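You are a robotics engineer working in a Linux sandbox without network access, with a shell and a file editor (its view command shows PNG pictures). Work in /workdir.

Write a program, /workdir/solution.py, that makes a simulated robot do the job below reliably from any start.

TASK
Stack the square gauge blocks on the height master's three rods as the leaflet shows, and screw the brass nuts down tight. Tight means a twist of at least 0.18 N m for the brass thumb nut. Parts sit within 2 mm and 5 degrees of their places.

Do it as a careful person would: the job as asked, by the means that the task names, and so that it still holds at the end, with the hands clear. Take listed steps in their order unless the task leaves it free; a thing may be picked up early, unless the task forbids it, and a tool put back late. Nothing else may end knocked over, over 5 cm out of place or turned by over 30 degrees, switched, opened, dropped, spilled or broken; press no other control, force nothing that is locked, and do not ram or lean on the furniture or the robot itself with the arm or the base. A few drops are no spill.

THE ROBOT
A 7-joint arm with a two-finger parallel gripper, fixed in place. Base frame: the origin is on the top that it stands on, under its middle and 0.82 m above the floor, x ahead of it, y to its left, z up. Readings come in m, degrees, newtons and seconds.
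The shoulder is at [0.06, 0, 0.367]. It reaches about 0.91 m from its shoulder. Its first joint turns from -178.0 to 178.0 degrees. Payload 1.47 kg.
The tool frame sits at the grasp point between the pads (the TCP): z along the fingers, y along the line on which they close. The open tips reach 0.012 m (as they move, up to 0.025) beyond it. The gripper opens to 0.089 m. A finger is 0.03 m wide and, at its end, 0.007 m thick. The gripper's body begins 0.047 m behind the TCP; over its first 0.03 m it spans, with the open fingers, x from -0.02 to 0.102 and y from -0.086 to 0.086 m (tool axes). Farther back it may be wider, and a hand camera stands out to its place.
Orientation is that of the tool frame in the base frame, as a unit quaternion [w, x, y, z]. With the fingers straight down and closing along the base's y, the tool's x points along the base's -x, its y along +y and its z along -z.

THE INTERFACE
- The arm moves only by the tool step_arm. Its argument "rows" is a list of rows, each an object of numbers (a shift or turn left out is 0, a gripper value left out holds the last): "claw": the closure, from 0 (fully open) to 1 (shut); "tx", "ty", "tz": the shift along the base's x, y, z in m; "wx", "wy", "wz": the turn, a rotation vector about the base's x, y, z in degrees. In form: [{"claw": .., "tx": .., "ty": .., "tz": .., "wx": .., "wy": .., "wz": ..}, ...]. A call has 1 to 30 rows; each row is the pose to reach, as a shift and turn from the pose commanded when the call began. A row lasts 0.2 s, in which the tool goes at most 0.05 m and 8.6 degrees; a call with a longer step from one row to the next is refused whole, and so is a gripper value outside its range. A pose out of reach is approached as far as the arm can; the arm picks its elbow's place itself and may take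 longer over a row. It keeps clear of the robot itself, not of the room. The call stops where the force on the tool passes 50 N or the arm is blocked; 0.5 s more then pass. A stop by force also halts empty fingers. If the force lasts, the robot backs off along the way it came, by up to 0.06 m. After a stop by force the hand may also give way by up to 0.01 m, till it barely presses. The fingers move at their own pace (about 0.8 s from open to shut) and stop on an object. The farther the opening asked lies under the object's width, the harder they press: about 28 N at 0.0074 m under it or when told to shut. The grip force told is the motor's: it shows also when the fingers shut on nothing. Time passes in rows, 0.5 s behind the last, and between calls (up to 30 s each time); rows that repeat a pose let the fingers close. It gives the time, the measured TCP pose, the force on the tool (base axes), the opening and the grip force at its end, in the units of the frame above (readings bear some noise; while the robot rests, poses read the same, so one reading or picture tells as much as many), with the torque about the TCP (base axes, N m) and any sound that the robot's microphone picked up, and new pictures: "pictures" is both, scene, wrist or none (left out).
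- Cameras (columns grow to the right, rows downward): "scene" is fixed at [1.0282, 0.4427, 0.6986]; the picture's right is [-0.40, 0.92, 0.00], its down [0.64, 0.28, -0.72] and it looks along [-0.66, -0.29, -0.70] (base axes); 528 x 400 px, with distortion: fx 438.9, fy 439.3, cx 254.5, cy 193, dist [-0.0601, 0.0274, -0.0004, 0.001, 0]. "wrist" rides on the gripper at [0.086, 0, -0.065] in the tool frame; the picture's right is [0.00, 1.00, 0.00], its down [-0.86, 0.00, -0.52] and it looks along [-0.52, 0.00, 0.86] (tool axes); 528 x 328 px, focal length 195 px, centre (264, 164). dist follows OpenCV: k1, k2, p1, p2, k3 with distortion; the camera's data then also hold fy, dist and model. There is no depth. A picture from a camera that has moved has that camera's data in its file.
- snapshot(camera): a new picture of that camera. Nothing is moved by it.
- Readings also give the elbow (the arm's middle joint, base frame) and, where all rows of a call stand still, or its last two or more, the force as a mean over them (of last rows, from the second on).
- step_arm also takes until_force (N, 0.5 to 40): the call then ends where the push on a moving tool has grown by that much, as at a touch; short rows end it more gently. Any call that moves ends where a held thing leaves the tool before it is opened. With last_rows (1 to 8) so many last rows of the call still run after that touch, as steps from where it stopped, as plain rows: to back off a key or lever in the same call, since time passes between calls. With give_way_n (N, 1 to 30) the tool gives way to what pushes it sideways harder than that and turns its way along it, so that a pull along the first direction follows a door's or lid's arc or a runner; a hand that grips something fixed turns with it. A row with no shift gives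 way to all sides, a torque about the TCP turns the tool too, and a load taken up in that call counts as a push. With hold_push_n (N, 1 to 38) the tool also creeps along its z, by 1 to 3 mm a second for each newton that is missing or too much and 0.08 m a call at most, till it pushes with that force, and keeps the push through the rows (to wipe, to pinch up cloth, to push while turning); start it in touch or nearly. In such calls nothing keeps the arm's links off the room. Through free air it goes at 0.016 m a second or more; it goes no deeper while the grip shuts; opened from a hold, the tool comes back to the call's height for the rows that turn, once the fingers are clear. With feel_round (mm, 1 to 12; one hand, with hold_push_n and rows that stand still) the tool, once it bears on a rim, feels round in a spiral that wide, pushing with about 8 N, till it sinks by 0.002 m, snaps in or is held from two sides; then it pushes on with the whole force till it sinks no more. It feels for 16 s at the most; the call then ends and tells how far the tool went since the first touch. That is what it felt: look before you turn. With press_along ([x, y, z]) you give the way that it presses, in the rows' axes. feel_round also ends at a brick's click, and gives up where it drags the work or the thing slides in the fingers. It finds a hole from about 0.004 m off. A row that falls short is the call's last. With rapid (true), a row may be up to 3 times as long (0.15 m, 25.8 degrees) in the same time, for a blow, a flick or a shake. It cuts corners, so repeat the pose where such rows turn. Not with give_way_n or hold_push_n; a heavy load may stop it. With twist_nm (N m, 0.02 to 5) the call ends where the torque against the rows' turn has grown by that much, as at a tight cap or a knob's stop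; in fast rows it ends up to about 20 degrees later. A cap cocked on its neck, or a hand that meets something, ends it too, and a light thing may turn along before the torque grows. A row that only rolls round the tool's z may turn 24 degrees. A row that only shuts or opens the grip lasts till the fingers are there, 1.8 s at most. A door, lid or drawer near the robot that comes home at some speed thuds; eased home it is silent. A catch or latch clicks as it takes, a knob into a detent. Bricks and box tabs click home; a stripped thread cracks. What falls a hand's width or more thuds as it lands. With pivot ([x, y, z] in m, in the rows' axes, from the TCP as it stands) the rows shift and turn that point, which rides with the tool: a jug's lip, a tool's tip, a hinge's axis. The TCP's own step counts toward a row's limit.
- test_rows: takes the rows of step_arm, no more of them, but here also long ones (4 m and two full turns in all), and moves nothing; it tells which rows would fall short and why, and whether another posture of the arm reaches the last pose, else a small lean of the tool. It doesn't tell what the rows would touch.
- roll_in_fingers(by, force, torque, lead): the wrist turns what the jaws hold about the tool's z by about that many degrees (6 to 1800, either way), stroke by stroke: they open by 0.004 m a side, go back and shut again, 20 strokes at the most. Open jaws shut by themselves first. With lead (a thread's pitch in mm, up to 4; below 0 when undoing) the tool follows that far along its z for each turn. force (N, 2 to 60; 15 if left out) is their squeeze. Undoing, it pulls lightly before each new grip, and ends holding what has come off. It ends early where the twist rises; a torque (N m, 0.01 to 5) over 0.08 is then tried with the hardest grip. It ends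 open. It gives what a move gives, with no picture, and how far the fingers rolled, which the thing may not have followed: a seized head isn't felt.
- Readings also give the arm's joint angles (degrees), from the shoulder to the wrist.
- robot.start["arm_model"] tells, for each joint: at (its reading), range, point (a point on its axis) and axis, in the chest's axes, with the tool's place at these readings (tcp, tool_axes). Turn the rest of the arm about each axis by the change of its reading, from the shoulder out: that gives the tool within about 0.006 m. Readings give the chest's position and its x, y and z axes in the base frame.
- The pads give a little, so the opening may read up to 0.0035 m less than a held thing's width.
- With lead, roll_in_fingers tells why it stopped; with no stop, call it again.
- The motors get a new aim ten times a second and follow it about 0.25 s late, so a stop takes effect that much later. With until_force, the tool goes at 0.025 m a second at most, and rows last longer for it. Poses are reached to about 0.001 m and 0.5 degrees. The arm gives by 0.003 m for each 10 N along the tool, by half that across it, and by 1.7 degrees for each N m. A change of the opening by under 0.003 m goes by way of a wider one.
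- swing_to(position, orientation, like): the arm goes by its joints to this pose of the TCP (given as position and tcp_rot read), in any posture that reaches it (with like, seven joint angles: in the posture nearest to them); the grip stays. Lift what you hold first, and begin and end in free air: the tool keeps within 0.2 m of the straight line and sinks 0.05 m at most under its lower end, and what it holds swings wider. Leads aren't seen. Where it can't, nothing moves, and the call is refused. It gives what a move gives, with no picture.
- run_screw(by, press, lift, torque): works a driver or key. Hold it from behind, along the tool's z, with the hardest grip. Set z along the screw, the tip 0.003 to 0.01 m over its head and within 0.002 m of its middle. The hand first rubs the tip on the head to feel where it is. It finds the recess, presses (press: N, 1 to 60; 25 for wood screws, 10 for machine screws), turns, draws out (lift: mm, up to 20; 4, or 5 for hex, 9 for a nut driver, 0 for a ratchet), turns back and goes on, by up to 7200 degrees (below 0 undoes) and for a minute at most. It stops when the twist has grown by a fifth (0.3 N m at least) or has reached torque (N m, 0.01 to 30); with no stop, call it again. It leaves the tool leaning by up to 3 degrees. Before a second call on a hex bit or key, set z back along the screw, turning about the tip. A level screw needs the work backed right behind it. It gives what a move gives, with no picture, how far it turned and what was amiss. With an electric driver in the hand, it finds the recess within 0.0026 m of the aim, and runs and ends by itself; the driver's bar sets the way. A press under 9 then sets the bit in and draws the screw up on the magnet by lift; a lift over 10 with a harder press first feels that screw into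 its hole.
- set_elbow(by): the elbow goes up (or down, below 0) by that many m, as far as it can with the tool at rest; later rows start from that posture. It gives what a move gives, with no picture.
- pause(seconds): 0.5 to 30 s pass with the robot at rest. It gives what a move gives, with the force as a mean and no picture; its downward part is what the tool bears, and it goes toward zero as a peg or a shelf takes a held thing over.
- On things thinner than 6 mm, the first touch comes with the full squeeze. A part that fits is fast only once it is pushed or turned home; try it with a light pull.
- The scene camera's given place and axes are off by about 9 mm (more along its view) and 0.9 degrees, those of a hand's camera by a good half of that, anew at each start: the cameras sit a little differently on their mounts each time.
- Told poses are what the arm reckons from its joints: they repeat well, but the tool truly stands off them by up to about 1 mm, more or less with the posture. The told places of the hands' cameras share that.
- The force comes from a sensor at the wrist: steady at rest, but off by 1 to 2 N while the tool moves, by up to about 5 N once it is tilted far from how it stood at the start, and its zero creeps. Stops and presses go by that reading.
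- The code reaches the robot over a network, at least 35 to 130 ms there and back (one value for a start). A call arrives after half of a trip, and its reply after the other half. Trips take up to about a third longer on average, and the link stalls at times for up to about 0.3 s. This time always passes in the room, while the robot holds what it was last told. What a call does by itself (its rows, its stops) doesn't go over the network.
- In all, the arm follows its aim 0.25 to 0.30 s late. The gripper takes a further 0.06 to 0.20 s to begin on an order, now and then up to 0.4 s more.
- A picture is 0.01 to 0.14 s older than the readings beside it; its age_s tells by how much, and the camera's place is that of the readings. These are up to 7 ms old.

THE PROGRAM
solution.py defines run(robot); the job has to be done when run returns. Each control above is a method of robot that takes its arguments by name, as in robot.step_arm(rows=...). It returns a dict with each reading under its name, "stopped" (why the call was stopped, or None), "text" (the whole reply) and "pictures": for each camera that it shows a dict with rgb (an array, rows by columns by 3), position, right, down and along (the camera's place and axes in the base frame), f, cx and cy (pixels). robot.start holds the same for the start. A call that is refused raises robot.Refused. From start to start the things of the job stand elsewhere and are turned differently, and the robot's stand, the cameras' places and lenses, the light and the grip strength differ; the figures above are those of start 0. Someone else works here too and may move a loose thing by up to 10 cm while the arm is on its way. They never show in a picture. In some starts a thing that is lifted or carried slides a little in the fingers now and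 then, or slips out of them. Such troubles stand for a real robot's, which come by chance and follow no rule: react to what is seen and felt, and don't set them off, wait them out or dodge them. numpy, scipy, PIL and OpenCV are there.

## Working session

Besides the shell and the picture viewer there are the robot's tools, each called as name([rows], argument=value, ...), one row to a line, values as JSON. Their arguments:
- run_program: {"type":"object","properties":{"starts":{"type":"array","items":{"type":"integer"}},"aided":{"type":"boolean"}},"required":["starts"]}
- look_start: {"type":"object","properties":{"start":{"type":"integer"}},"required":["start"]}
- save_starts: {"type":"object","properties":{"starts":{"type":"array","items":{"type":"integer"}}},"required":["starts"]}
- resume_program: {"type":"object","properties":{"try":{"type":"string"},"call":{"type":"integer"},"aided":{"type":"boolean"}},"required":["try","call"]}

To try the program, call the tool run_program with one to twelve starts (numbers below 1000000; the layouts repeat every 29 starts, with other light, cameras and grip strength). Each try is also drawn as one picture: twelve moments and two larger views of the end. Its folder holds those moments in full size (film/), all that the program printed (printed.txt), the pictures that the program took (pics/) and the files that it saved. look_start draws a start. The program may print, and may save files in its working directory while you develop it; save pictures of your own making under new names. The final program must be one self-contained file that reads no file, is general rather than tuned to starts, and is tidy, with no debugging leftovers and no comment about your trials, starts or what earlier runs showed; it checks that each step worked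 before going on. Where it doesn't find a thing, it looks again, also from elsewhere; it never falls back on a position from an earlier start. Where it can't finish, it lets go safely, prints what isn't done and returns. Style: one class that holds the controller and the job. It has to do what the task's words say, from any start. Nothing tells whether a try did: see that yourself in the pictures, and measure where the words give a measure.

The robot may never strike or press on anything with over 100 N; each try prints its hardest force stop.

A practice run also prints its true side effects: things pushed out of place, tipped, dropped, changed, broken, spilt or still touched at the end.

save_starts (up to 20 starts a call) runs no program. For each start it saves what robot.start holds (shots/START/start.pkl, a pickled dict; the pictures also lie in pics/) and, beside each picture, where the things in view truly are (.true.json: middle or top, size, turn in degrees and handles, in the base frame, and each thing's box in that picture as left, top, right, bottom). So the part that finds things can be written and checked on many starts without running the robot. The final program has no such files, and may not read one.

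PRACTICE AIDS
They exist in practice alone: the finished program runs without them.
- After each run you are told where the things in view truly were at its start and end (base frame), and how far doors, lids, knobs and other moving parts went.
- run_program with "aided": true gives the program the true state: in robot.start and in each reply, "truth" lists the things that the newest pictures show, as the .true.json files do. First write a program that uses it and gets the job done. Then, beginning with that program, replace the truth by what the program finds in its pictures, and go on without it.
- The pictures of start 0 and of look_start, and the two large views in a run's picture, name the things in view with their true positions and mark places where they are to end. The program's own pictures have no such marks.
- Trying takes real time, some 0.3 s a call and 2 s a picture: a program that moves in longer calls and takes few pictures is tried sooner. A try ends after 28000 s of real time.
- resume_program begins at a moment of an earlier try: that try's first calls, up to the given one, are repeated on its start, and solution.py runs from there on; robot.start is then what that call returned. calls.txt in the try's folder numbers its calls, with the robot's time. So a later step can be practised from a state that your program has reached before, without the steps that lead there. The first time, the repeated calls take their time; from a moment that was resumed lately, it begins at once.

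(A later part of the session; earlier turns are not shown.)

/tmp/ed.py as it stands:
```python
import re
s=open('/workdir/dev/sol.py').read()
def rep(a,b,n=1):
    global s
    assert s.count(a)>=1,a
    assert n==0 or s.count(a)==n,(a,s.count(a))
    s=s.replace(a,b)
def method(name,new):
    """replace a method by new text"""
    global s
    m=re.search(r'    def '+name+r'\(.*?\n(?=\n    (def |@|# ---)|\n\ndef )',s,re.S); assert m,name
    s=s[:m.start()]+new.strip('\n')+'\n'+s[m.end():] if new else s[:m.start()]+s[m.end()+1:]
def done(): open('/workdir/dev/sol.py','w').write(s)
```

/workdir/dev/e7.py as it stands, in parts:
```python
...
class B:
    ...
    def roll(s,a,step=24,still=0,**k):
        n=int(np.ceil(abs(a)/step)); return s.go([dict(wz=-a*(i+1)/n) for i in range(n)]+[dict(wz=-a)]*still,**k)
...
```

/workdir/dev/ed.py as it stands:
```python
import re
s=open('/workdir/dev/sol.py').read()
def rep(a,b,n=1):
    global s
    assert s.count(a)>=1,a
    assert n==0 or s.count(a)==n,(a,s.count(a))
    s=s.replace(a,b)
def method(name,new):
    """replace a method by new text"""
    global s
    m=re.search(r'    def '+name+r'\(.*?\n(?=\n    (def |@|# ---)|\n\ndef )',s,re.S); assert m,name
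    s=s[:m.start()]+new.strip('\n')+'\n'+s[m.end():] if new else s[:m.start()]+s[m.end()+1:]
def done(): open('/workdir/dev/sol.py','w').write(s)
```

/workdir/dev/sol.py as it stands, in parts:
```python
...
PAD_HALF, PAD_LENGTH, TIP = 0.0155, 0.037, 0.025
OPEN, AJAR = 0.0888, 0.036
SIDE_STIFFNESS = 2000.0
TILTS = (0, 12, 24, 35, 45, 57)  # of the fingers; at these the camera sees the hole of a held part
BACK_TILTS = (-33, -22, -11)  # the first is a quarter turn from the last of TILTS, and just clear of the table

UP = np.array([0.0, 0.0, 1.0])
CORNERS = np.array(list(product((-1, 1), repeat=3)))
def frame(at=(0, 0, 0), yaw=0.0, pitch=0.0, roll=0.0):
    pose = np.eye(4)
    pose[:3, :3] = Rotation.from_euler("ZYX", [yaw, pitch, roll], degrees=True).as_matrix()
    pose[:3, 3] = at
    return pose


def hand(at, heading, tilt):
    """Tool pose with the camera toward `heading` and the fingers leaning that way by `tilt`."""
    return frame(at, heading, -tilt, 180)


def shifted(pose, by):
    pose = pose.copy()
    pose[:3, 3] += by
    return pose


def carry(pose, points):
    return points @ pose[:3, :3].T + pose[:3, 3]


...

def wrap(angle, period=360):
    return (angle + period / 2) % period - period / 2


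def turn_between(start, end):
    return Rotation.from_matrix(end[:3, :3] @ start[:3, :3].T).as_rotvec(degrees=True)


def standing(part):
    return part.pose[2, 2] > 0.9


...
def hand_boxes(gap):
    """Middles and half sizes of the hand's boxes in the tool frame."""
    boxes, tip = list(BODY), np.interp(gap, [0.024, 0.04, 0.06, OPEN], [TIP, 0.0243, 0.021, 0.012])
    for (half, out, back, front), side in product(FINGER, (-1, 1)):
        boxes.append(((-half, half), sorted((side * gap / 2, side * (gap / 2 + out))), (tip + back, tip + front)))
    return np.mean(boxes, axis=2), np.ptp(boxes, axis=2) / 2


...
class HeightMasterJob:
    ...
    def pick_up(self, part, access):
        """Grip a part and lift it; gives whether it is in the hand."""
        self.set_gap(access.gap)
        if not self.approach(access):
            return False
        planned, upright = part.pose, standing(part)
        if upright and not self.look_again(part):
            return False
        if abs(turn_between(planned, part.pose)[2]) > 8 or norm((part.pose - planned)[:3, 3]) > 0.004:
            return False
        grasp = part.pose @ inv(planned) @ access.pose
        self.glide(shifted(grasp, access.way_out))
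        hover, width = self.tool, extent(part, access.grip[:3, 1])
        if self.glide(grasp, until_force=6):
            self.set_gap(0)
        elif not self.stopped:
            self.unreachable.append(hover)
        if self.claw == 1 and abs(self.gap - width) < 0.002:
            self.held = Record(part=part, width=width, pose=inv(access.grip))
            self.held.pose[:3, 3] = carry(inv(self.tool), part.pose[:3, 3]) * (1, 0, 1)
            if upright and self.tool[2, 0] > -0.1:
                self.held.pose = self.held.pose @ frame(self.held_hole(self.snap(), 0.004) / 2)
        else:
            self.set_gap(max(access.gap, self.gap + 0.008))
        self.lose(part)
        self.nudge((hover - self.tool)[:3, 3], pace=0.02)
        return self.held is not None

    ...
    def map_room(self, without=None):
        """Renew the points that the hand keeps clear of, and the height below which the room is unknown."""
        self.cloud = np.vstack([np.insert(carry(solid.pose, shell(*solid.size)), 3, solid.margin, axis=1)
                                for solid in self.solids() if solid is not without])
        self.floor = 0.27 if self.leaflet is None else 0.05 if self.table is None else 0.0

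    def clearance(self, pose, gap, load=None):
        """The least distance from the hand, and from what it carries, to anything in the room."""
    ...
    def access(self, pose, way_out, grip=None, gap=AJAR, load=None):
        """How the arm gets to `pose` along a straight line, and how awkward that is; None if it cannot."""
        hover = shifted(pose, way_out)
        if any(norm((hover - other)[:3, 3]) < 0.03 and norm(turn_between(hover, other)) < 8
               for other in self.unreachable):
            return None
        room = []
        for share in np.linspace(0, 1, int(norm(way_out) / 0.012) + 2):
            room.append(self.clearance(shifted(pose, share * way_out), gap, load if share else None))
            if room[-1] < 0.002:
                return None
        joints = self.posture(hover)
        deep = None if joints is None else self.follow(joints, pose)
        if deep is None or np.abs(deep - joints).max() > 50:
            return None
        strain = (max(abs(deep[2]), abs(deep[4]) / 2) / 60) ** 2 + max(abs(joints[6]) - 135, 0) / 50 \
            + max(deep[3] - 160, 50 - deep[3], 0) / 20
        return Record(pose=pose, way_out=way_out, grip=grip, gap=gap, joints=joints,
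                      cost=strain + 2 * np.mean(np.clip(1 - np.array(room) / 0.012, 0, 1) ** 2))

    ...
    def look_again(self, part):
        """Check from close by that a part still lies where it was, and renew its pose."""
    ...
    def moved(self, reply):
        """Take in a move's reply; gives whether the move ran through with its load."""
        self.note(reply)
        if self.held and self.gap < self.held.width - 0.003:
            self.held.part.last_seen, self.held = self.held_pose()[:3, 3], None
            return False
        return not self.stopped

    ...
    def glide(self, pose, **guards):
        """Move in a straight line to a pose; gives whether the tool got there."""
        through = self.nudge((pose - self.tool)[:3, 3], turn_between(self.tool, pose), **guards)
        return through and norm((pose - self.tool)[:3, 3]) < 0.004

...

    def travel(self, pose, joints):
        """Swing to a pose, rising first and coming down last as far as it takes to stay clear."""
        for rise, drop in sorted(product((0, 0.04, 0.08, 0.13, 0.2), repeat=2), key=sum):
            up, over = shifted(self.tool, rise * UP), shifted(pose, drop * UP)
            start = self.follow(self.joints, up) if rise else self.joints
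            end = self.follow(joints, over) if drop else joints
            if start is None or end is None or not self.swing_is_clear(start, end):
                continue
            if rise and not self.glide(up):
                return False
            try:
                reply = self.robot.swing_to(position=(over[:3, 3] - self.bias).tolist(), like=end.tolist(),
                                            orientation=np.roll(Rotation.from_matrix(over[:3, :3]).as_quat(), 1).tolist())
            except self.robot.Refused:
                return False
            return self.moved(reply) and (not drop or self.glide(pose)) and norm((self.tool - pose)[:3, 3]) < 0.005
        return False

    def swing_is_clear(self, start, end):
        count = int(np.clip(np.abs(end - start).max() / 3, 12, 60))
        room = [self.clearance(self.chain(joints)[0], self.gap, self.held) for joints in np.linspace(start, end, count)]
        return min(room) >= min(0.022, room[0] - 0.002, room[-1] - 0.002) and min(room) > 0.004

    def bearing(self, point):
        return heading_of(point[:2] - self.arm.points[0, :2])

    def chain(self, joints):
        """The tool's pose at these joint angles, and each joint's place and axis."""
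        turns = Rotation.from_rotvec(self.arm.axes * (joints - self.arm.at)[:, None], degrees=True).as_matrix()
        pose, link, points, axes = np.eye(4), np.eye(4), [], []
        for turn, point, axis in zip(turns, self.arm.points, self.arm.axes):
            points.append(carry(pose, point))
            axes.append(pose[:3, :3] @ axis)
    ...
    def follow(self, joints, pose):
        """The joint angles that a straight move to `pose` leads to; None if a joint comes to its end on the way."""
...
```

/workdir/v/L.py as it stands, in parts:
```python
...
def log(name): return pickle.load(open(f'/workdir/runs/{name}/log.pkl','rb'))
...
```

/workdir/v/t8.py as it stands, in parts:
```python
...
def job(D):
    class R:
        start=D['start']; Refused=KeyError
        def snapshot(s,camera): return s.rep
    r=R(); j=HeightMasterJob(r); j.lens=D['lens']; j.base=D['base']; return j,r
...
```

run_program(starts=[3,7,8,12,16,19], aided=true)

```text
start 3: the program ran to its end; ended at 565 s after 332 calls; force stops 0; side effects: none; picture: runs/022_start3/film.png
truly, at the start (base frame, m): master base middle [0.439, 0.261, 0.07], turned 52.0 degrees; square steel block middle [0.335, 0.156, 0.01], turned 155.0 degrees; square ceramic block middle [0.503, 0.449, 0.008], turned 3.0 degrees; square carbide block middle [0.271, 0.177, 0.005], turned -13.0 degrees; square steel block middle [0.341, 0.39, 0.015], turned -101.0 degrees; square ceramic block middle [0.372, 0.083, 0.013], turned -37.0 degrees; square carbide block middle [0.616, 0.408, 0.008], turned 52.0 degrees; square steel block middle [0.568, 0.372, 0.025], turned -68.0 degrees; square ceramic block middle [0.376, 0.434, 0.018], turned 28.0 degrees; square carbide block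 middle [0.587, 0.49, 0.01], turned 34.0 degrees; brass thumb nut middle [0.225, 0.042, 0.007], turned -163.0 degrees; brass thumb nut middle [0.656, 0.481, 0.007], turned -22.0 degrees; brass thumb nut middle [0.582, 0.269, 0.007], turned -62.0 degrees; leaflet middle [0.178, 0.431, 0.133], turned 45.0 degrees
truly, at the end (base frame, m): master base middle [0.439, 0.261, 0.07], turned 52.0 degrees; square steel block middle [0.299, 0.261, 0.01], turned -180.0 degrees; square ceramic block middle [0.503, 0.449, 0.008], turned 3.0 degrees; square carbide block middle [0.271, 0.177, 0.005], turned -13.0 degrees; square steel block middle [0.35, 0.341, 0.015], turned -90.0 degrees; square ceramic block middle [0.378, 0.091, 0.013], turned -45.0 degrees; square carbide block middle [0.616, 0.408, 0.008], turned 52.0 degrees; square steel block middle [0.548, 0.392, 0.025], turned -45.0 degrees; square ceramic block middle [0.519, 0.222, 0.018], turned 0.0 degrees; square carbide block middle [0.419, 0.381, 0.01], turned 46.0 degrees; brass thumb nut middle [0.225, 0.042, 0.007], turned -163.0 degrees; brass thumb nut middle [0.656, 0.481, 0.007], turned -22.0 degrees; brass thumb nut middle [0.582, 0.269, 0.007], turned -62.0 degrees; leaflet middle [0.178, 0.431, 0.133], turned 45.0 degrees
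30 mm steel block for rod 2 tilts [-33, 57] 3.1
   [-0.3 -0.9  0. ] 0
30 mm steel block for rod 2 tilts [0, 0] 0.4
  again True
25 mm ceramic block for rod 2 tilts [-33, 57] 2.3
   [-0.9 -1.2  0.5] 0
25 mm ceramic block for rod 2 tilts [0, 0] 0.4
  again True
20 mm carbide block for rod 3 tilts [-33, 57] 3.1
   [-0.7 -0.5 -0. ] 90
20 mm carbide block for rod 3 tilts [-33, 57] 2.2
  again True
50 mm steel block for rod 3 tilts [-33, 57] 1.9
   [ 0.2  0.3 -0. ] 0
50 mm steel block for rod 3 tilts [0, 0] 0.3
  again True
35 mm ceramic block for rod 3 tilts [-33, 57] 2.7
   [ 0.6 -0.9  0.5] 0
35 mm ceramic block for rod 3 tilts [0, 0] 0.4
  again True
20 mm steel block for rod 1 tilts [-33, 57] 4.0
   [-1.  -0.9 -0. ] 0
20 mm steel block for rod 1 tilts [0, 0] 0.6
  again True
no plan 15 mm ceramic block for rod 1
no plan 15 mm carbide block for rod 2
no plan brass nut for rod 1
t 564.7 calls 332 cpu 69

start 7: the program ran to its end; ended at 498 s after 281 calls; force stops 0; side effects: none; picture: runs/022_start7/film.png
truly, at the start (base frame, m): master base middle [0.227, -0.408, 0.07], turned -49.0 degrees; square steel block middle [-0.051, -0.242, 0.01], turned -118.0 degrees; square ceramic block middle [0.427, -0.407, 0.008], turned 72.0 degrees; square carbide block middle [0.002, -0.216, 0.005], turned -128.0 degrees; square steel block middle [0.387, -0.601, 0.015], turned -89.0 degrees; square ceramic block middle [0.175, -0.235, 0.013], turned -68.0 degrees; square carbide block middle [0.402, -0.457, 0.008], turned -134.0 degrees; square steel block middle [0.341, -0.305, 0.025], turned -98.0 degrees; square ceramic block middle [0.129, -0.427, 0.018], turned 30.0 degrees; square carbide block middle [0.328, -0.569, 0.01], turned -154.0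 degrees; brass thumb nut middle [0.267, -0.308, 0.007], turned -164.0 degrees; brass thumb nut middle [0.048, -0.258, 0.007], turned -125.0 degrees; brass thumb nut middle [0.107, -0.323, 0.007], turned -86.0 degrees; leaflet middle [0.468, -0.209, 0.133], turned -44.0 degrees
truly, at the end (base frame, m): master base middle [0.227, -0.408, 0.07], turned -49.0 degrees; square steel block middle [-0.051, -0.242, 0.01], turned -118.0 degrees; square ceramic block middle [0.098, -0.387, 0.008], turned 135.0 degrees; square carbide block middle [0.002, -0.216, 0.005], turned -128.0 degrees; square steel block middle [0.387, -0.598, 0.015], turned 135.0 degrees; square ceramic block middle [0.175, -0.235, 0.013], turned -68.0 degrees; square carbide block middle [0.418, -0.438, 0.008], turned -134.0 degrees; square steel block middle [0.341, -0.305, 0.025], turned -98.0 degrees; square ceramic block middle [0.316, -0.558, 0.018], turned 135.0 degrees; square carbide block middle [0.351, -0.641, 0.012], turned -76.0 degrees; brass thumb nut middle [0.267, -0.308, 0.007], turned -164.0 degrees; brass thumb nut middle [0.048, -0.258, 0.007], turned -125.0 degrees; brass thumb nut middle [0.107, -0.323, 0.007], turned -86.0 degrees; leaflet middle [0.468, -0.209, 0.133], turned -44.0 degrees
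30 mm steel block for rod 2 tilts [-33, 57] 2.2
   [-1.   1.7 -0. ] 90
30 mm steel block for rod 2 tilts [-33, 57] 2.1
  again True
25 mm ceramic block for rod 2 tilts [-33, 57] 2.6
pick failed
20 mm carbide block for rod 3 tilts [-33, 57] 3.0
   [ 17.4 -45.9  -0. ] 90
20 mm carbide block for rod 3 tilts [-33, 57] 2.7
pick failed
50 mm steel block for rod 3 tilts [-33, 57] 1.8
pick failed
35 mm ceramic block for rod 3 tilts [-33, 57] 1.9
   [-0.7  0.1 -0. ] 90
35 mm ceramic block for rod 3 tilts [-33, 57] 2.0
  again True
20 mm steel block for rod 1 tilts [-33, 57] 3.1
pick failed
15 mm ceramic block for rod 1 tilts [57, -33] 7.4
   [-0.7  0.2 -0. ] 90
15 mm ceramic block for rod 1 tilts [-33, 57] 2.7
  again True
15 mm carbide block for rod 2 tilts [57, -33] 5.1
   [ 0.1  1.3 -0. ] 90
15 mm carbide block for rod 2 tilts [-33, 57] 2.3
  again True
no plan brass nut for rod 1
t 498.1 calls 281 cpu 64

start 8: the program ran to its end; ended at 528 s after 298 calls; force stops 0; side effects: none; picture: runs/022_start8/film.png
truly, at the start (base frame, m): master base middle [0.292, -0.45, 0.07], turned -41.0 degrees; square steel block middle [0.179, -0.515, 0.01], turned -47.0 degrees; square ceramic block middle [0.447, -0.449, 0.008], turned -22.0 degrees; square carbide block middle [0.167, -0.377, 0.005], turned -152.0 degrees; square steel block middle [0.252, -0.579, 0.015], turned 18.0 degrees; square ceramic block middle [0.309, -0.356, 0.013], turned 47.0 degrees; square carbide block middle [0.46, -0.599, 0.008], turned 116.0 degrees; square steel block middle [0.555, -0.458, 0.025], turned 122.0 degrees; square ceramic block middle [0.337, -0.671, 0.018], turned -53.0 degrees; square carbide block middle [0.376, -0.642, 0.01], turned -131.0 degrees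; brass thumb nut middle [0.268, -0.25, 0.007], turned 48.0 degrees; brass thumb nut middle [0.085, -0.397, 0.007], turned -106.0 degrees; brass thumb nut middle [0.15, -0.195, 0.007], turned -65.0 degrees; leaflet middle [0.431, -0.181, 0.133], turned -53.0 degrees
truly, at the end (base frame, m): master base middle [0.292, -0.45, 0.07], turned -41.0 degrees; square steel block middle [0.179, -0.515, 0.01], turned -47.0 degrees; square ceramic block middle [0.447, -0.449, 0.008], turned -22.0 degrees; square carbide block middle [0.167, -0.377, 0.005], turned -152.0 degrees; square steel block middle [0.492, -0.52, 0.015], turned -45.0 degrees; square ceramic block middle [0.122, -0.29, 0.013], turned 90.0 degrees; square carbide block middle [0.46, -0.599, 0.008], turned 116.0 degrees; square steel block middle [0.555, -0.458, 0.025], turned 122.0 degrees; square ceramic block middle [0.332, -0.661, 0.018], turned 0.0 degrees; square carbide block middle [0.322, -0.331, 0.01], turned 135.0 degrees; brass thumb nut middle [0.268, -0.25, 0.007], turned 48.0 degrees; brass thumb nut middle [0.085, -0.397, 0.007], turned -106.0 degrees; brass thumb nut middle [0.15, -0.195, 0.007], turned -65.0 degrees
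30 mm steel block for rod 2 tilts [-33, 57] 1.9
   [-1.7  0.7 -0. ] 90
30 mm steel block for rod 2 tilts [-33, 57] 2.2
30 mm steel block for rod 2 tilts [-33, 57] 2.2
  again True
25 mm ceramic block for rod 2 tilts [-33, 57] 2.3
   [-0.8 -0.4 -0. ] 90
25 mm ceramic block for rod 2 tilts [-33, 57] 1.9
25 mm ceramic block for rod 2 tilts [-33, 57] 2.2
25 mm ceramic block for rod 2 tilts [-33, 57] 2.4
  again True
20 mm carbide block for rod 3 tilts [-33, 57] 3.9
   [-0.4  1.   0. ] 90
20 mm carbide block for rod 3 tilts [-33, 57] 2.8
20 mm carbide block for rod 3 tilts [-33, 57] 3.0
  again True
50 mm steel block for rod 3 tilts [-33, 57] 2.3
pick failed
35 mm ceramic block for rod 3 tilts [-33, 57] 2.1
   [-1.   1.5 -0. ] 90
35 mm ceramic block for rod 3 tilts [-33, 57] 1.9
  again True
20 mm steel block for rod 1 tilts [-33, 57] 2.7
pick failed
no plan 15 mm ceramic block for rod 1
no plan 15 mm carbide block for rod 2
no plan brass nut for rod 1
t 528.0 calls 298 cpu 75

start 12: the program ran to its end; ended at 311 s after 164 calls; force stops 0; side effects: none; picture: runs/022_start12/film.png
truly, at the start (base frame, m): master base middle [0.42, -0.22, 0.07], turned 0.0 degrees; square steel block middle [0.35, -0.329, 0.01], turned -27.0 degrees; square ceramic block middle [0.428, -0.318, 0.008], turned 129.0 degrees; square carbide block middle [0.45, -0.132, 0.005], turned 78.0 degrees; square steel block middle [0.518, -0.136, 0.015], turned 78.0 degrees; square ceramic block middle [0.135, -0.218, 0.013], turned 72.0 degrees; square carbide block middle [0.593, -0.213, 0.008], turned 56.0 degrees; square steel block middle [0.478, -0.318, 0.025], turned -155.0 degrees; square ceramic block middle [0.384, -0.127, 0.018], turned 76.0 degrees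; square carbide block middle [0.549, -0.066, 0.01], turned 106.0 degrees; brass thumb nut middle [0.183, -0.222, 0.007], turned -158.0 degrees; brass thumb nut middle [0.707, -0.308, 0.007], turned 63.0 degrees; brass thumb nut middle [0.674, -0.132, 0.007], turned -89.0 degrees; leaflet middle [0.37, 0.073, 0.133], turned 3.0 degrees
truly, at the end (base frame, m): master base middle [0.42, -0.22, 0.07], turned 0.0 degrees; square steel block middle [0.35, -0.329, 0.01], turned -27.0 degrees; square ceramic block middle [0.601, -0.13, 0.008], turned -180.0 degrees; square carbide block middle [0.45, -0.132, 0.005], turned 78.0 degrees; square steel block middle [0.518, -0.136, 0.015], turned 78.0 degrees; square ceramic block middle [0.135, -0.218, 0.013], turned 72.0 degrees; square carbide block middle [0.69, -0.22, 0.008], turned 90.0 degrees; square steel block middle [0.478, -0.318, 0.025], turned -155.0 degrees; square ceramic block middle [0.384, -0.127, 0.018], turned 76.0 degrees; square carbide block middle [0.549, -0.066, 0.01], turned 106.0 degrees; brass thumb nut middle [0.183, -0.222, 0.007], turned -158.0 degrees; brass thumb nut middle [0.707, -0.308, 0.007], turned 63.0 degrees; brass thumb nut middle [0.674, -0.132, 0.007], turned -89.0 degrees
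30 mm steel block for rod 2 tilts [-33, 57] 1.9
pick failed
25 mm ceramic block for rod 2 tilts [-33, 57] 2.2
pick failed
20 mm carbide block for rod 3 tilts [-33, 57] 2.8
pick failed
50 mm steel block for rod 3 tilts [-33, 57] 1.8
pick failed
35 mm ceramic block for rod 3 tilts [-33, 57] 2.9
pick failed
20 mm steel block for rod 1 tilts [-33, 57] 2.6
pick failed
15 mm ceramic block for rod 1 tilts [57, -33] 5.5
   [ 0.1  0.8 -0. ] 90
15 mm ceramic block for rod 1 tilts [0, 0] 0.4
15 mm ceramic block for rod 1 tilts [-33, 57] 2.4
  again True
15 mm carbide block for rod 2 tilts [57, -33] 5.0
   [-0.3  1.5 -0. ] 90
15 mm carbide block for rod 2 tilts [-33, 57] 2.4
  again True
no plan brass nut for rod 1
t 310.5 calls 164 cpu 53

start 16: the program ran to its end; ended at 476 s after 247 calls; force stops 0; side effects: none; picture: runs/022_start16/film.png
truly, at the start (base frame, m): master base middle [0.463, 0.202, 0.07], turned 47.0 degrees; square steel block middle [0.463, 0.073, 0.01], turned 97.0 degrees; square ceramic block middle [0.314, 0.232, 0.008], turned 141.0 degrees; square carbide block middle [0.262, 0.18, 0.005], turned 36.0 degrees; square steel block middle [0.544, 0.459, 0.015], turned -20.0 degrees; square ceramic block middle [0.325, -0.008, 0.013], turned 46.0 degrees; square carbide block middle [0.537, 0.384, 0.008], turned 1.0 degrees; square steel block middle [0.481, 0.443, 0.025], turned -162.0 degrees; square ceramic block middle [0.379, 0.072, 0.018], turned 122.0 degrees; square carbide block middle [0.409, 0.377, 0.01], turned -75.0 degrees; brass thumb nut middle [0.434, 0.319, 0.007], turned 55.0 degrees; brass thumb nut middle [0.617, 0.238, 0.007], turned -129.0 degrees; brass thumb nut middle [0.569, 0.198, 0.007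], turned 156.0 degrees; leaflet middle [0.2, 0.428, 0.133], turned 39.0 degrees
truly, at the end (base frame, m): master base middle [0.463, 0.202, 0.07], turned 47.0 degrees; square steel block middle [0.463, 0.073, 0.01], turned 97.0 degrees; square ceramic block middle [0.333, 0.213, 0.008], turned 135.0 degrees; square carbide block middle [0.262, 0.18, 0.005], turned 36.0 degrees; square steel block middle [0.544, 0.459, 0.015], turned -20.0 degrees; square ceramic block middle [0.323, 0.002, 0.013], turned 90.0 degrees; square carbide block middle [0.537, 0.384, 0.008], turned 1.0 degrees; square steel block middle [0.481, 0.443, 0.025], turned -162.0 degrees; square ceramic block middle [0.392, 0.042, 0.018], turned 135.0 degrees; square carbide block middle [0.523, 0.143, 0.01], turned -135.0 degrees; brass thumb nut middle [0.434, 0.319, 0.007], turned 55.0 degrees; brass thumb nut middle [0.617, 0.238, 0.007], turned -129.0 degrees; brass thumb nut middle [0.569, 0.198, 0.007], turned 156.0 degrees; leaflet middle [0.2, 0.428, 0.133], turned 39.0 degrees
no plan 30 mm steel block for rod 2
25 mm ceramic block for rod 2 tilts [-33, 57] 2.2
   [0.3 0.3 0.5] 0
25 mm ceramic block for rod 2 tilts [-11, -11] 0.5
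  again True
20 mm carbide block for rod 3 tilts [-33, 57] 2.6
   [ 0.3  1.4 -0. ] 90
20 mm carbide block for rod 3 tilts [-33, 57] 2.7
20 mm carbide block for rod 3 tilts [-33, 57] 3.1
  again True
50 mm steel block for rod 3 tilts [-33, 57] 2.0
pick failed
35 mm ceramic block for rod 3 tilts [-33, 57] 2.4
   [0.7 0.2 0.5] 0
35 mm ceramic block for rod 3 tilts [0, 0] 0.4
  again True
20 mm steel block for rod 1 tilts [-33, 57] 2.7
pick failed
15 mm ceramic block for rod 1 tilts [57, -33] 5.7
   [ 0.3  0.3 -0. ] 90
15 mm ceramic block for rod 1 tilts [-33, 57] 2.8
15 mm ceramic block for rod 1 tilts [-33, 57] 2.9
  again True
no plan 15 mm carbide block for rod 2
no plan brass nut for rod 1
t 475.7 calls 247 cpu 73

start 19: the program ran to its end; ended at 461 s after 264 calls; force stops 0; side effects: none; picture: runs/022_start19/film.png
truly, at the start (base frame, m): master base middle [0.229, 0.465, 0.07], turned 92.0 degrees; square steel block middle [0.339, 0.381, 0.01], turned 151.0 degrees; square ceramic block middle [0.131, 0.626, 0.008], turned 160.0 degrees; square carbide block middle [0.117, 0.55, 0.005], turned -58.0 degrees; square steel block middle [0.088, 0.433, 0.015], turned -68.0 degrees; square ceramic block middle [0.278, 0.197, 0.013], turned -102.0 degrees; square carbide block middle [0.178, 0.606, 0.008], turned -83.0 degrees; square steel block middle [0.315, 0.469, 0.025], turned 106.0 degrees; square ceramic block middle [0.109, 0.374, 0.018], turned -95.0 degrees; square carbide block middle [0.157, 0.431, 0.01], turned 85.0 degrees; brass thumb nut middle [0.239, 0.145, 0.007], turned 133.0 degrees; brass thumb nut middle [0.069, 0.306, 0.007], turned -110.0 degrees; brass thumb nut middle [0.144, 0.673, 0.007], turned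 156.0 degrees; leaflet middle [-0.083, 0.51, 0.133], turned 91.0 degrees
truly, at the end (base frame, m): master base middle [0.229, 0.465, 0.07], turned 92.0 degrees; square steel block middle [0.328, 0.396, 0.01], turned 90.0 degrees; square ceramic block middle [0.131, 0.626, 0.008], turned 160.0 degrees; square carbide block middle [0.117, 0.55, 0.005], turned -58.0 degrees; square steel block middle [0.099, 0.476, 0.015], turned -90.0 degrees; square ceramic block middle [0.31, 0.319, 0.012], turned 5.0 degrees; square carbide block middle [0.178, 0.606, 0.008], turned -83.0 degrees; square steel block middle [0.315, 0.469, 0.025], turned 106.0 degrees; square ceramic block middle [0.118, 0.386, 0.018], turned -90.0 degrees; square carbide block middle [0.069, 0.421, 0.01], turned 86.0 degrees; brass thumb nut middle [0.239, 0.145, 0.007], turned 133.0 degrees; brass thumb nut middle [0.069, 0.306, 0.007], turned -110.0 degrees; brass thumb nut middle [0.144, 0.673, 0.007], turned 156.0 degrees
30 mm steel block for rod 2 tilts [-33, 57] 2.0
   [-0.9  0.6  0. ] 0
30 mm steel block for rod 2 tilts [0, 0] 0.4
  again True
25 mm ceramic block for rod 2 tilts [-33, 57] 2.1
   [-0.7  0.2 -0. ] 90
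25 mm ceramic block for rod 2 tilts [-33, 57] 3.0
25 mm ceramic block for rod 2 tilts [-33, 57] 3.0
25 mm ceramic block for rod 2 tilts [-33, 57] 3.0
  again False
20 mm carbide block for rod 3 tilts [-33, 57] 4.0
pick failed
50 mm steel block for rod 3 tilts [-33, 57] 2.2
pick failed
35 mm ceramic block for rod 3 tilts [-33, 57] 2.3
   [-0.3  1.   0.5] 0
35 mm ceramic block for rod 3 tilts [0, 0] 0.4
  again True
20 mm steel block for rod 1 tilts [-33, 57] 3.0
   [-0.5 -1.1 -0. ] 90
20 mm steel block for rod 1 tilts [-33, 57] 2.6
  again True
15 mm ceramic block for rod 1 tilts [57, -33] 5.4
pick failed
no plan 15 mm carbide block for rod 2
no plan brass nut for rod 1
t 460.6 calls 264 cpu 71
```

```bash
cd /workdir/v; cat > t19.py <<'E'
from L import *
import glob,collections
for f in sorted(glob.glob(f'/workdir/runs/{sys.argv[1]}_start*/log.pkl')):
    name=f.split('/')[-2]; D=log(name); k=0; prev=None; out=[]
    for e in D['log']:
        if e['call']!='say':
            k+=1
            if 'refused' in e: out.append(f"{k}:REF {e['refused'][:60]}")
            r=e.get('reply',{})
            if 'out of reach' in r.get('text',''): out.append(f"{k}:reach")
            if r.get('stopped') and 'pick_up' in e['stack']: out.append(f"{k}:stop")
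        elif 'False' in e['text'] and not e['text'].startswith('pick_up'): out.append(f"{k}:{e['text'][:8]}")
    print(name,' '.join(out))
E
python t19.py 022
```

```text
022_start12 53:approach
022_start16 39:REF it found no way there; nothing moved 39:approach 115:REF it found no way there; nothing moved 115:approach 148:REF it found no way there; nothing moved 148:approach 223:REF it found no way there; nothing moved 223:approach
022_start19 44:approach 127:REF it found no way there; nothing moved 127:approach 139:REF it found no way there; nothing moved 139:approach 151:REF it found no way there; nothing moved 151:approach 169:approach 178:REF it found no way there; nothing moved 178:approach 262:REF it found no way there; nothing moved 262:approach
022_start3 47:REF it found no way there; nothing moved 47:approach 100:REF it found no way there; nothing moved 100:approach 194:REF it found no way there; nothing moved 194:approach 247:REF it found no way there; nothing moved 247:approach 296:REF it found no way there; nothing moved 296:approach
022_start7 182:look_aga
022_start8 88:REF it found no way there; nothing moved 88:approach 146:REF it found no way there; nothing moved 146:approach 157:REF it found no way there; nothing moved 157:approach 216:REF it found no way there; nothing moved 216:approach
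```

```bash
cd /workdir/v; cat > t20.py <<'E'
from t8 import *
import glob
A=[]
for f in sorted(glob.glob(f'/workdir/runs/022_start*/log.pkl')):
    name=f.split('/')[-2]; D=log(name); j,r=job(D); q=None
    for e in D['log']:
        if e['call']=='swing_to':
            end=np.array(e['kw']['like']); P=np.array([j.chain(x)[0][:3,3] for x in np.linspace(q,end,30)]); a,b=P[0],P[-1]
            t=np.clip((P-a)@(b-a)/((b-a)@(b-a)),0,1); dev=norm(P-a-t[:,None]*(b-a),axis=1).max(); sink=min(a[2],b[2])-P[:,2].min()
            miss=np.abs(np.array(e['reply']['joint angles'])-end).max() if 'reply' in e else 0
            if 'refused' in e or dev>.15 or miss>15: print(name[4:],'REF' if 'refused' in e else 'ok ',q.round().astype(int),end.round().astype(int),f'{dev:.2f} {sink:.3f} {miss:.0f}')
        if 'joint angles' in e.get('reply',{}): q=np.array(e['reply']['joint angles'])
E
python t20.py; python L.py 022_start12 33 56 | cut -c1-170; python L.py 022_start19 40 48 | cut -c1-170
```

```text
start16 REF [-18  21   0 135  18  55  13] [106 -17 -49 175  30 -47 -23] 0.10 0.001 0
start16 REF [  68   32  -25  146  -20  -31 -155] [ 52  44  -5 144   2 -65   4] 0.01 0.000 0
start16 REF [-11  22   2 134  30  52  24] [   3   39   12  104   70   52 -133] 0.02 0.000 0
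start16 REF [ 34  26   2 101  10  85  16] [ 78  34 -25 136 -21  62 160] 0.03 0.000 0
start19 REF [ -1  14  42 174  -6 -34 163] [  15   35   16  109   17   88 -157] 0.08 0.066 0
start19 REF [  1  14  40 174  -6 -35 163] [  14   29   21  121   21   81 -156] 0.07 0.067 0
start19 REF [  1  14  40 174  -7 -35 164] [  31   42    3   96   26   94 -157] 0.09 0.072 0
start19 REF [ 84  39   0 101  -2  72  -3] [  28   30   23  119   18   83 -155] 0.02 0.000 0
start19 REF [ 55   1   1 133   0  36   0] [153  29 -64 146   5 -31  28] 0.08 0.063 0
start3 REF [ 20 -23  30 152  58  27 111] [ 57  55  -5 153   3 -84   7] 0.09 0.000 0
start3 REF [ 28   7   2 115 -14  88 -22] [122  14 -64 155  23 -35   6] 0.10 0.096 0
start3 REF [ 53  70  -4  46 -25  83 -52] [ 58  48 -16 114   1 -37  13] 0.10 0.047 0
start3 REF [ 33  14   5 121  44  48  69] [   1   46    5   81   37   95 -140] 0.03 0.000 0
start3 REF [ 14 -13   1 172  93  26  40] [   7   57   10   85   62   58 -134] 0.04 0.000 0
start8 REF [-47  30   1 119  36  -2 146] [-75  36  20 154  -5 -63 -15] 0.05 0.025 0
start8 REF [-88  51   3  86  39  54  59] [-84  -9  17 175 -28 -46  11] 0.05 0.000 0
start8 REF [-88  50   2  86  39  54  59] [ -97   56   10   88   62   59 -136] 0.01 0.001 0
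start8 REF [-88  56   3  76  34  62  56] [-103   26   13  124   32   78 -156] 0.01 0.000 0
33 pNone take_stoc/inspect/look/travel swing_to | t56 [204.8, -195.2, 195.0] F[0.8, -0.5, -0.6] Mz-0.08 g88.8 
34 pNone take_stoc/inspect/look/travel/glide [3] tx=0.4,ty=0.3,tz=-80.0,wz=-0.3  | t57 [206.1, -194.9, 115.0] F[0.9, -0.4, -0.5] Mz-0.08 g88.8 
35 pNone take_stoc/inspect/look/snap snapshot
36 pNone take_stoc/inspect/look/travel/glide [2] tz=40.0  | t58 [205.4, -194.6, 155.3] F[0.6, -0.3, -0.6] Mz-0.06 g88.8 
37 pNone take_stoc/inspect/look/travel swing_to | t66 [103.2, -285.7, 154.7] F[-0.2, 0.0, 0.2] Mz-0.02 g88.8 
38 pNone take_stoc/inspect/look/travel/glide [1] tz=-39.7,wz=0.3  | t66 [103.4, -285.2, 115.1] F[-0.2, -0.3, 0.5] Mz-0.01 g88.8 
39 pNone take_stoc/inspect/look/snap snapshot
      # survey -> None
40 pNone set_gap [1]   | t73 [103.3, -285.0, 115.2] F[-0.3, -0.1, 0.3] Mz-0.02 g36.4 
41 pNone g/approach/travel swing_to | t77 [574.2, -148.9, 224.3] F[0.2, -0.7, -0.6] Mz-0.05 g36.4 
42 pNone g/approach/travel/glide [4] tz=-130.3  | t79 [574.3, -148.9, 92.6] F[0.4, -0.7, -0.7] Mz-0.05 g36.4 
      # approach -> True
43 pNone g/look_agai/snap snapshot
      # look_again -> True
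      # pick_up -> False
44 pNone g/approach/travel/glide [4] tz=130.0  | t82 [574.2, -149.0, 223.5] F[-0.1, -0.6, -0.6] Mz-0.05 g36.4 
45 pNone g/approach/travel swing_to | t84 [116.9, -273.8, 91.0] F[-0.2, -0.2, 0.1] Mz0.00 g36.4 
      # approach -> True
46 pNone g/look_agai/snap snapshot
      # look_again -> True
      # pick_up -> False
47 pNone g/approach/travel/glide [1] tz=40.0  | t88 [116.9, -273.9, 131.2] F[-0.1, -0.5, -0.5] Mz0.00 g36.4 
48 pNone g/approach/travel swing_to | t90 [563.6, -123.9, 221.5] F[-0.1, -0.4, -0.2] Mz-0.01 g36.4 
49 pNone g/approach/travel/glide [4] tx=1.0,ty=1.1,tz=-130.5,wy=-0.3  | t92 [566.0, -121.5, 90.7] F[0.0, -0.4, -0.2] Mz0.00 g36.4 
      # approach -> True
50 pNone g/look_agai/snap snapshot
      # look_again -> True
      # pick_up -> False
51 pNone g/approach/travel/glide [1] tz=40.0  | t98 [564.9, -121.2, 130.3] F[-0.6, -0.1, -0.6] Mz-0.04 g36.4 
52 pNone g/approach/travel swing_to | t101 [502.9, -371.1, 109.2] F[0.0, -0.4, 0.0] Mz-0.01 g36.4 
      # approach -> True
53 pNone g/look_agai/snap snapshot
      # look_again -> True
      # pick_up -> False
      # approach -> False
      # pick_up -> False
54 pNone g/approach/travel swing_to | t114 [400.9, -356.1, 131.4] F[0.4, -0.5, -0.4] Mz-0.02 g36.4 
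55 pNone g/approach/travel/glide [2] tz=-40.4  | t115 [401.3, -355.5, 90.4] F[-0.2, -0.6, -0.3] Mz-0.04 g36.4 
      # approach -> True
56 pNone g/look_agai/snap snapshot
      # look_again -> True
      # pick_up -> False
40 pNone g/look_agai/snap snapshot
      # look_again -> True
41 pNone glide [1] tx=1.6,ty=-2.3,wz=-2.9  | t65 [67.6, 483.7, 93.8] F[-0.1, 0.4, -0.2] Mz0.00 g35.7 
42 pNone glide [2] tx=14.8,ty=-33.7,tz=-58.3 until_force=6 | t69 [83.4, 449.9, 35.4] F[0.0, 0.5, -0.3] Mz-0.01 g35.7 
43 pNone set_gap [1]   | t70 [82.6, 449.7, 35.6] F[0.0, 0.2, -0.1] Mz0.01 g24.1 
44 pNone  [4] tx=-15.0,ty=34.0,tz=58.2  | t71 [67.7, 484.0, 93.4] F[-0.1, 0.3, -1.2] Mz0.00 g24.1 
      # pick_up -> True
      # approach -> False
45 pNone g/approach/travel swing_to | t73 [66.2, 487.0, 94.6] F[0.2, 0.4, -1.4] Mz-0.02 g24.1 
      # approach -> True
46 pNone glide [2] tx=14.7,ty=-35.8,tz=-51.1 until_force=4 | t76 [81.7, 450.2, 43.0] F[-0.1, 0.3, -1.1] Mz0.00 g24.1 
47 pNone  [5] tz=-14.0 until_force=3 | t77 [80.9, 451.0, 35.6] F[0.0, 0.2, 0.5] Mz-0.02 g24.1 stopped in row 5: the force on the tool changed by as much a
48 pNone let_go/set_gap [1]   | t78 [81.5, 450.4, 35.5] F[-0.2, 0.9, 0.0] Mz-0.01 g35.7 
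```

```bash
cd /workdir/v; cat > t20.py <<'E'
from t8 import *
import glob
A=[]
for f in sorted(glob.glob(f'/workdir/runs/022_start*/log.pkl')):
    name=f.split('/')[-2]; D=log(name); j,r=job(D); q=None; j.table=1
    for e in D['log']:
        if e['call']=='snapshot':
            j.leaflet=e['leaflet']
            for p,x in zip(j.parts,e['parts']): p.pose=x
        if e['call']=='swing_to' and 'approach' in e['stack']:
            j.map_room(); end=np.array(e['kw']['like']); T,P,_=j.chain(end); C=j.cloud[:,:3]
            seg=lambda a,b,C:(lambda t:norm(C-a-t[:,None]*(b-a),axis=1).min())(np.clip((C-a)@(b-a)/((b-a)@(b-a)),0,1))
            tl=np.degrees(np.arcsin(T[2,0])); lo=lambda T:carry(T,np.vstack([m+CORNERS*h for m,h in zip(*hand_boxes(.036))]))[:,2].min()
            path=[j.chain(x)[0] for x in np.linspace(q,end,20)]
            if abs(tl)>30: A.append(('refused' in e,round(tl),f"{name[9:]:2} {end.round().astype(int)} tcp z {e['tool0'][2,3]:.2f}>{T[2,3]:.3f} lowest {lo(path[0]):.3f} {min(map(lo,path)):.3f} {lo(T):.3f} fore {seg(P[3],P[5],C):.3f} clr {min(j.clearance(x,.036) for x in path):.3f} {j.clearance(T,.036):.3f} turn {norm(turn_between(e['tool0'],T)):.0f} dq {np.abs(end-q).max():.0f}"))
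        if 'joint angles' in e.get('reply',{}): q=np.array(e['reply']['joint angles'])
A.sort(key=lambda a:a[:2]); ok=[a for a in A if not a[0]]
for a in ok[::4]+[a for a in A if a[0]]: print(*a)
E
python t20.py
```

```text
False -33 12 [-15  50   0  60  -2 103  -3] tcp z 0.12>0.224 lowest 0.087 0.087 0.195 fore 0.208 clr 0.030 0.030 turn 108 dq 156
False -33 12 [-42  45  -1  85  -8  83 -12] tcp z 0.11>0.131 lowest 0.080 0.080 0.102 fore 0.193 clr 0.030 0.030 turn 37 dq 40
False -33 12 [-61  33   1 114   6  66   6] tcp z 0.07>0.091 lowest 0.045 0.043 0.062 fore 0.194 clr 0.030 0.030 turn 118 dq 161
False -33 16 [  65   13  -22  151  -18  -17 -162] tcp z 0.14>0.171 lowest 0.116 0.090 0.142 fore 0.132 clr 0.025 0.030 turn 105 dq 72
False -33 16 [-12   3   1 132  25  70  33] tcp z 0.14>0.227 lowest 0.112 0.112 0.198 fore 0.188 clr 0.008 0.030 turn 13 dq 37
False -33 16 [ 36  39   1 103  10  70  13] tcp z 0.10>0.091 lowest 0.075 0.059 0.062 fore 0.192 clr 0.024 0.024 turn 128 dq 156
False -33 19 [ 95  47  -1  88 -10  77 -14] tcp z 0.09>0.094 lowest 0.065 0.065 0.065 fore 0.176 clr 0.023 0.023 turn 3 dq 3
False -33 19 [ 11  29  31 170   1 -46 153] tcp z 0.09>0.091 lowest 0.062 0.062 0.062 fore 0.080 clr 0.030 0.030 turn 1 dq 2
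False -33 19 [ 35  16  38 168   2 -33 162] tcp z 0.16>0.131 lowest 0.133 0.088 0.102 fore 0.088 clr 0.027 0.028 turn 150 dq 162
False -33 19 [40 47  2 90 21 70 30] tcp z 0.07>0.091 lowest 0.045 0.043 0.062 fore 0.194 clr 0.030 0.030 turn 151 dq 166
False -33 3  [ 29  30  -1 120 -14  61 -14] tcp z 0.29>0.091 lowest 0.261 0.062 0.062 fore 0.192 clr 0.030 0.030 turn 5 dq 27
False -33 3  [ 53  67  -4  52 -26  79 -53] tcp z 0.11>0.109 lowest 0.079 0.079 0.080 fore 0.213 clr 0.030 0.030 turn 3 dq 5
False -33 3  [ 13   2   1 167 112  27  19] tcp z 0.13>0.091 lowest 0.103 0.062 0.062 fore 0.091 clr 0.030 0.030 turn 1 dq 21
False -33 7  [-83  57   5  74  32  63  57] tcp z 0.13>0.091 lowest 0.102 0.062 0.062 fore 0.221 clr 0.030 0.030 turn 2 dq 84
False -33 7  [-77  55   4  77  30  64  52] tcp z 0.17>0.091 lowest 0.145 0.062 0.062 fore 0.213 clr 0.030 0.030 turn 175 dq 172
False -33 7  [-97   7   0 115   4  90   6] tcp z 0.27>0.283 lowest 0.240 0.159 0.254 fore 0.210 clr 0.030 0.030 turn 104 dq 131
False -33 8  [-56  42  10 117  24 -13 152] tcp z 0.17>0.091 lowest 0.142 0.062 0.062 fore 0.167 clr 0.029 0.029 turn 0 dq 13
False -33 8  [-90  51   6  86  37  53  60] tcp z 0.09>0.091 lowest 0.060 0.060 0.062 fore 0.217 clr 0.030 0.030 turn 0 dq 3
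False -33 8  [-47  56  -6  71 -35  53 -78] tcp z 0.18>0.134 lowest 0.149 0.105 0.105 fore 0.200 clr 0.030 0.030 turn 131 dq 97
False -33 8  [-61  50   5  78  35  57  71] tcp z 0.12>0.149 lowest 0.091 0.091 0.120 fore 0.199 clr 0.030 0.030 turn 104 dq 72
False 57 12 [ -77   41    6  109   53   68 -148] tcp z 0.09>0.108 lowest 0.062 0.043 0.081 fore 0.204 clr 0.025 0.030 turn 107 dq 136
False 57 16 [ 54   7  -6 155   3 -38   0] tcp z 0.13>0.282 lowest 0.102 0.092 0.255 fore 0.118 clr 0.030 0.030 turn 93 dq 133
False 57 19 [ 15  17  22 176 -19 -65 -12] tcp z 0.09>0.212 lowest 0.062 0.027 0.185 fore 0.061 clr 0.027 0.030 turn 91 dq 124
False 57 3  [ 57   5  -8 157   4 -40  -1] tcp z 0.09>0.280 lowest 0.062 0.057 0.253 fore 0.109 clr 0.025 0.030 turn 129 dq 96
False 57 7  [ -84   49    7   66   45   94 -123] tcp z 0.23>0.282 lowest 0.198 0.183 0.255 fore 0.214 clr 0.030 0.030 turn 123 dq 109
False 57 7  [-109   11   44  158  -21  -41   -2] tcp z 0.12>0.268 lowest 0.088 0.088 0.241 fore 0.121 clr 0.025 0.030 turn 61 dq 48
False 57 8  [ -97   39    8   83   52   78 -120] tcp z 0.17>0.282 lowest 0.142 0.138 0.255 fore 0.209 clr 0.025 0.030 turn 101 dq 112
False 57 8  [-39  37 -11  87 -61  59 113] tcp z 0.14>0.282 lowest 0.106 0.106 0.255 fore 0.191 clr 0.028 0.030 turn 131 dq 89
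True 57 16 [106 -17 -49 175  30 -47 -23] tcp z 0.09>0.282 lowest 0.063 0.062 0.255 fore 0.035 clr 0.030 0.030 turn 118 dq 124
True 57 16 [ 52  44  -5 144   2 -65   4] tcp z 0.09>0.120 lowest 0.063 0.058 0.093 fore 0.134 clr 0.028 0.030 turn 180 dq 159
True 57 16 [   3   39   12  104   70   52 -133] tcp z 0.10>0.162 lowest 0.067 0.065 0.135 fore 0.208 clr 0.018 0.030 turn 158 dq 157
True 57 16 [ 78  34 -25 136 -21  62 160] tcp z 0.22>0.080 lowest 0.192 0.051 0.054 fore 0.179 clr 0.030 0.030 turn 130 dq 144
True 57 19 [  15   35   16  109   17   88 -157] tcp z 0.13>0.159 lowest 0.102 0.034 0.132 fore 0.200 clr 0.024 0.030 turn 104 dq 320
True 57 19 [  14   29   21  121   21   81 -156] tcp z 0.13>0.159 lowest 0.102 0.033 0.132 fore 0.194 clr 0.025 0.030 turn 105 dq 318
True 57 19 [  31   42    3   96   26   94 -157] tcp z 0.13>0.159 lowest 0.102 0.028 0.132 fore 0.194 clr 0.019 0.030 turn 105 dq 320
True 57 19 [  28   30   23  119   18   83 -155] tcp z 0.10>0.162 lowest 0.067 0.065 0.135 fore 0.190 clr 0.023 0.030 turn 132 dq 153
True 57 19 [153  29 -64 146   5 -31  28] tcp z 0.25>0.268 lowest 0.221 0.156 0.242 fore 0.153 clr 0.028 0.030 turn 49 dq 98
True 57 3  [ 57  55  -5 153   3 -84   7] tcp z 0.29>0.082 lowest 0.265 0.055 0.055 fore 0.060 clr 0.026 0.030 turn 163 dq 111
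True 57 3  [122  14 -64 155  23 -35   6] tcp z 0.29>0.282 lowest 0.261 0.156 0.255 fore 0.125 clr 0.030 0.030 turn 92 dq 123
True 57 3  [ 58  48 -16 114   1 -37  13] tcp z 0.11>0.162 lowest 0.079 0.029 0.135 fore 0.138 clr 0.029 0.030 turn 110 dq 120
True 57 3  [   1   46    5   81   37   95 -140] tcp z 0.23>0.212 lowest 0.202 0.177 0.185 fore 0.213 clr 0.030 0.030 turn 167 dq 209
True 57 3  [   7   57   10   85   62   58 -134] tcp z 0.13>0.082 lowest 0.103 0.055 0.055 fore 0.220 clr 0.027 0.030 turn 155 dq 174
True 57 8  [-75  36  20 154  -5 -63 -15] tcp z 0.17>0.161 lowest 0.142 0.098 0.135 fore 0.147 clr 0.026 0.030 turn 178 dq 160
True 57 8  [-84  -9  17 175 -28 -46  11] tcp z 0.09>0.279 lowest 0.060 0.060 0.252 fore 0.048 clr 0.030 0.030 turn 142 dq 100
True 57 8  [ -97   56   10   88   62   59 -136] tcp z 0.09>0.079 lowest 0.061 0.040 0.052 fore 0.222 clr 0.020 0.028 turn 174 dq 195
True 57 8  [-103   26   13  124   32   78 -156] tcp z 0.09>0.160 lowest 0.062 0.062 0.133 fore 0.201 clr 0.030 0.030 turn 161 dq 212
```

```bash
cd /workdir/v; python - <<'E'
from t8 import *
D=log('022_start3'); j,r=job(D); T,P,A=j.chain(j.joints); print(carry(inv(T),P).round(3)); print(j.arm.points)
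E
cd ../dev; cat > /tmp/p5.py <<'E'
from ed import *
rep('''        planned, upright = part.pose, standing(part)
        if upright and not self.look_again(part):''','''        planned, hole_shows = part.pose, standing(part) and tilt_of(access.pose) > -5
        if hole_shows and not self.look_again(part):''')
rep('''            if upright and self.tool[2, 0] > -0.1:''','''            if hole_shows:''')
rep('''def wrap(''','''def tilt_of(tool):
    return np.degrees(np.arcsin(tool[2, 0]))


def wrap(''')
method('travel','''
    def travel(self, pose, joints):
        """Swing to a pose, rising first, and coming down and leaning over last, as far as it takes to stay clear."""
        origin, origin_joints, risen = self.tool, self.joints, 0
        leans = [0, tilt_of(pose) - 20] if tilt_of(pose) > 30 else [0]
        for rise, drop, lean in sorted(product(HOPS, HOPS, leans), key=lambda way: way[0] + way[1] + way[2] / 1000):
            up, over = shifted(origin, rise * UP), shifted(pose, drop * UP) @ frame(pitch=-lean)
            start, end = self.follow(origin_joints, up) if rise else origin_joints, self.follow(joints, over)
            if rise < risen or start is None or end is None or not self.swing_is_clear(start, end):
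                continue
            if lean and not self.swing_is_clear(end, joints):
                continue
            if rise > risen and not self.glide(up):
                return False
            risen, quaternion = rise, np.roll(Rotation.from_matrix(over[:3, :3]).as_quat(), 1)
            try:
                reply = self.robot.swing_to(position=(over[:3, 3] - self.bias).tolist(),
                                            orientation=quaternion.tolist(), like=end.tolist())
            except self.robot.Refused:
                continue
            arrived = self.moved(reply) and (not (drop or lean) or self.glide(pose))
            return arrived and norm((self.tool - pose)[:3, 3]) < 0.005
        return False
''')
method('swing_is_clear','''
    def swing_is_clear(self, start, end):
        way = np.linspace(start, end, int(np.clip(np.abs(end - start).max() / 3, 12, 60)))
        poses = np.array([self.chain(joints)[0] for joints in way])
        if poses[:, 2, 3].min() < poses[[0, -1], 2, 3].min() - 0.045 or not all(map(self.forearm_is_clear, way[1:])):
            return False
        room = [self.clearance(pose, self.gap, self.held) for pose in poses]
        return min(room) >= min(0.022, room[0] - 0.002, room[-1] - 0.002) and min(room) > 0.004

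    def forearm_is_clear(self, joints):
        points = self.chain(joints)[1]
        line = np.linspace(points[3], points[5], 16)
        return line[:, 2].min() > FOREARM_ROOM and self.things.query(line)[0].min() > FOREARM_ROOM
''')
rep('''        if deep is None or np.abs(deep - joints).max() > 50:
''','''        if deep is None or np.abs(deep - joints).max() > 50 or not self.forearm_is_clear(deep):
''')
rep('''OPEN, AJAR = 0.0888, 0.036
''','''OPEN, AJAR = 0.0888, 0.036
FOREARM_ROOM = 0.07
HOPS = (0, 0.04, 0.08, 0.13, 0.2)
''')
rep('''        self.floor = 0.27 if''','''        self.things = cKDTree(self.cloud[norm(self.cloud[:, :2] - self.arm.points[0, :2], axis=1) > 0.1, :3])
        self.floor = 0.27 if''')
done()
E
PYTHONPATH=. python /tmp/p5.py; cd ..; python - <<'E'
import sys; sys.path.insert(0,'dev')
from sol import *
p=hand((0,0,0),30,57); print(tilt_of(p),tilt_of(p@frame(pitch=-37)))
E
```

```text
[[ 0.356 -0.334 -0.044]
 [ 0.356 -0.334 -0.044]
 [ 0.34  -0.323 -0.336]
 [ 0.302 -0.287 -0.333]
 [ 0.055 -0.052 -0.247]
 [ 0.055 -0.052 -0.247]
 [ 0.    -0.    -0.15 ]]
[[0.0599 0.0001 0.3671]
 [0.0599 0.0001 0.3671]
 [0.0761 0.0119 0.6595]
 [0.1141 0.0479 0.6559]
 [0.3608 0.2825 0.5698]
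 [0.3608 0.2825 0.5698]
 [0.4157 0.335  0.4728]]
57.00000000000001 20.000000000000004
```

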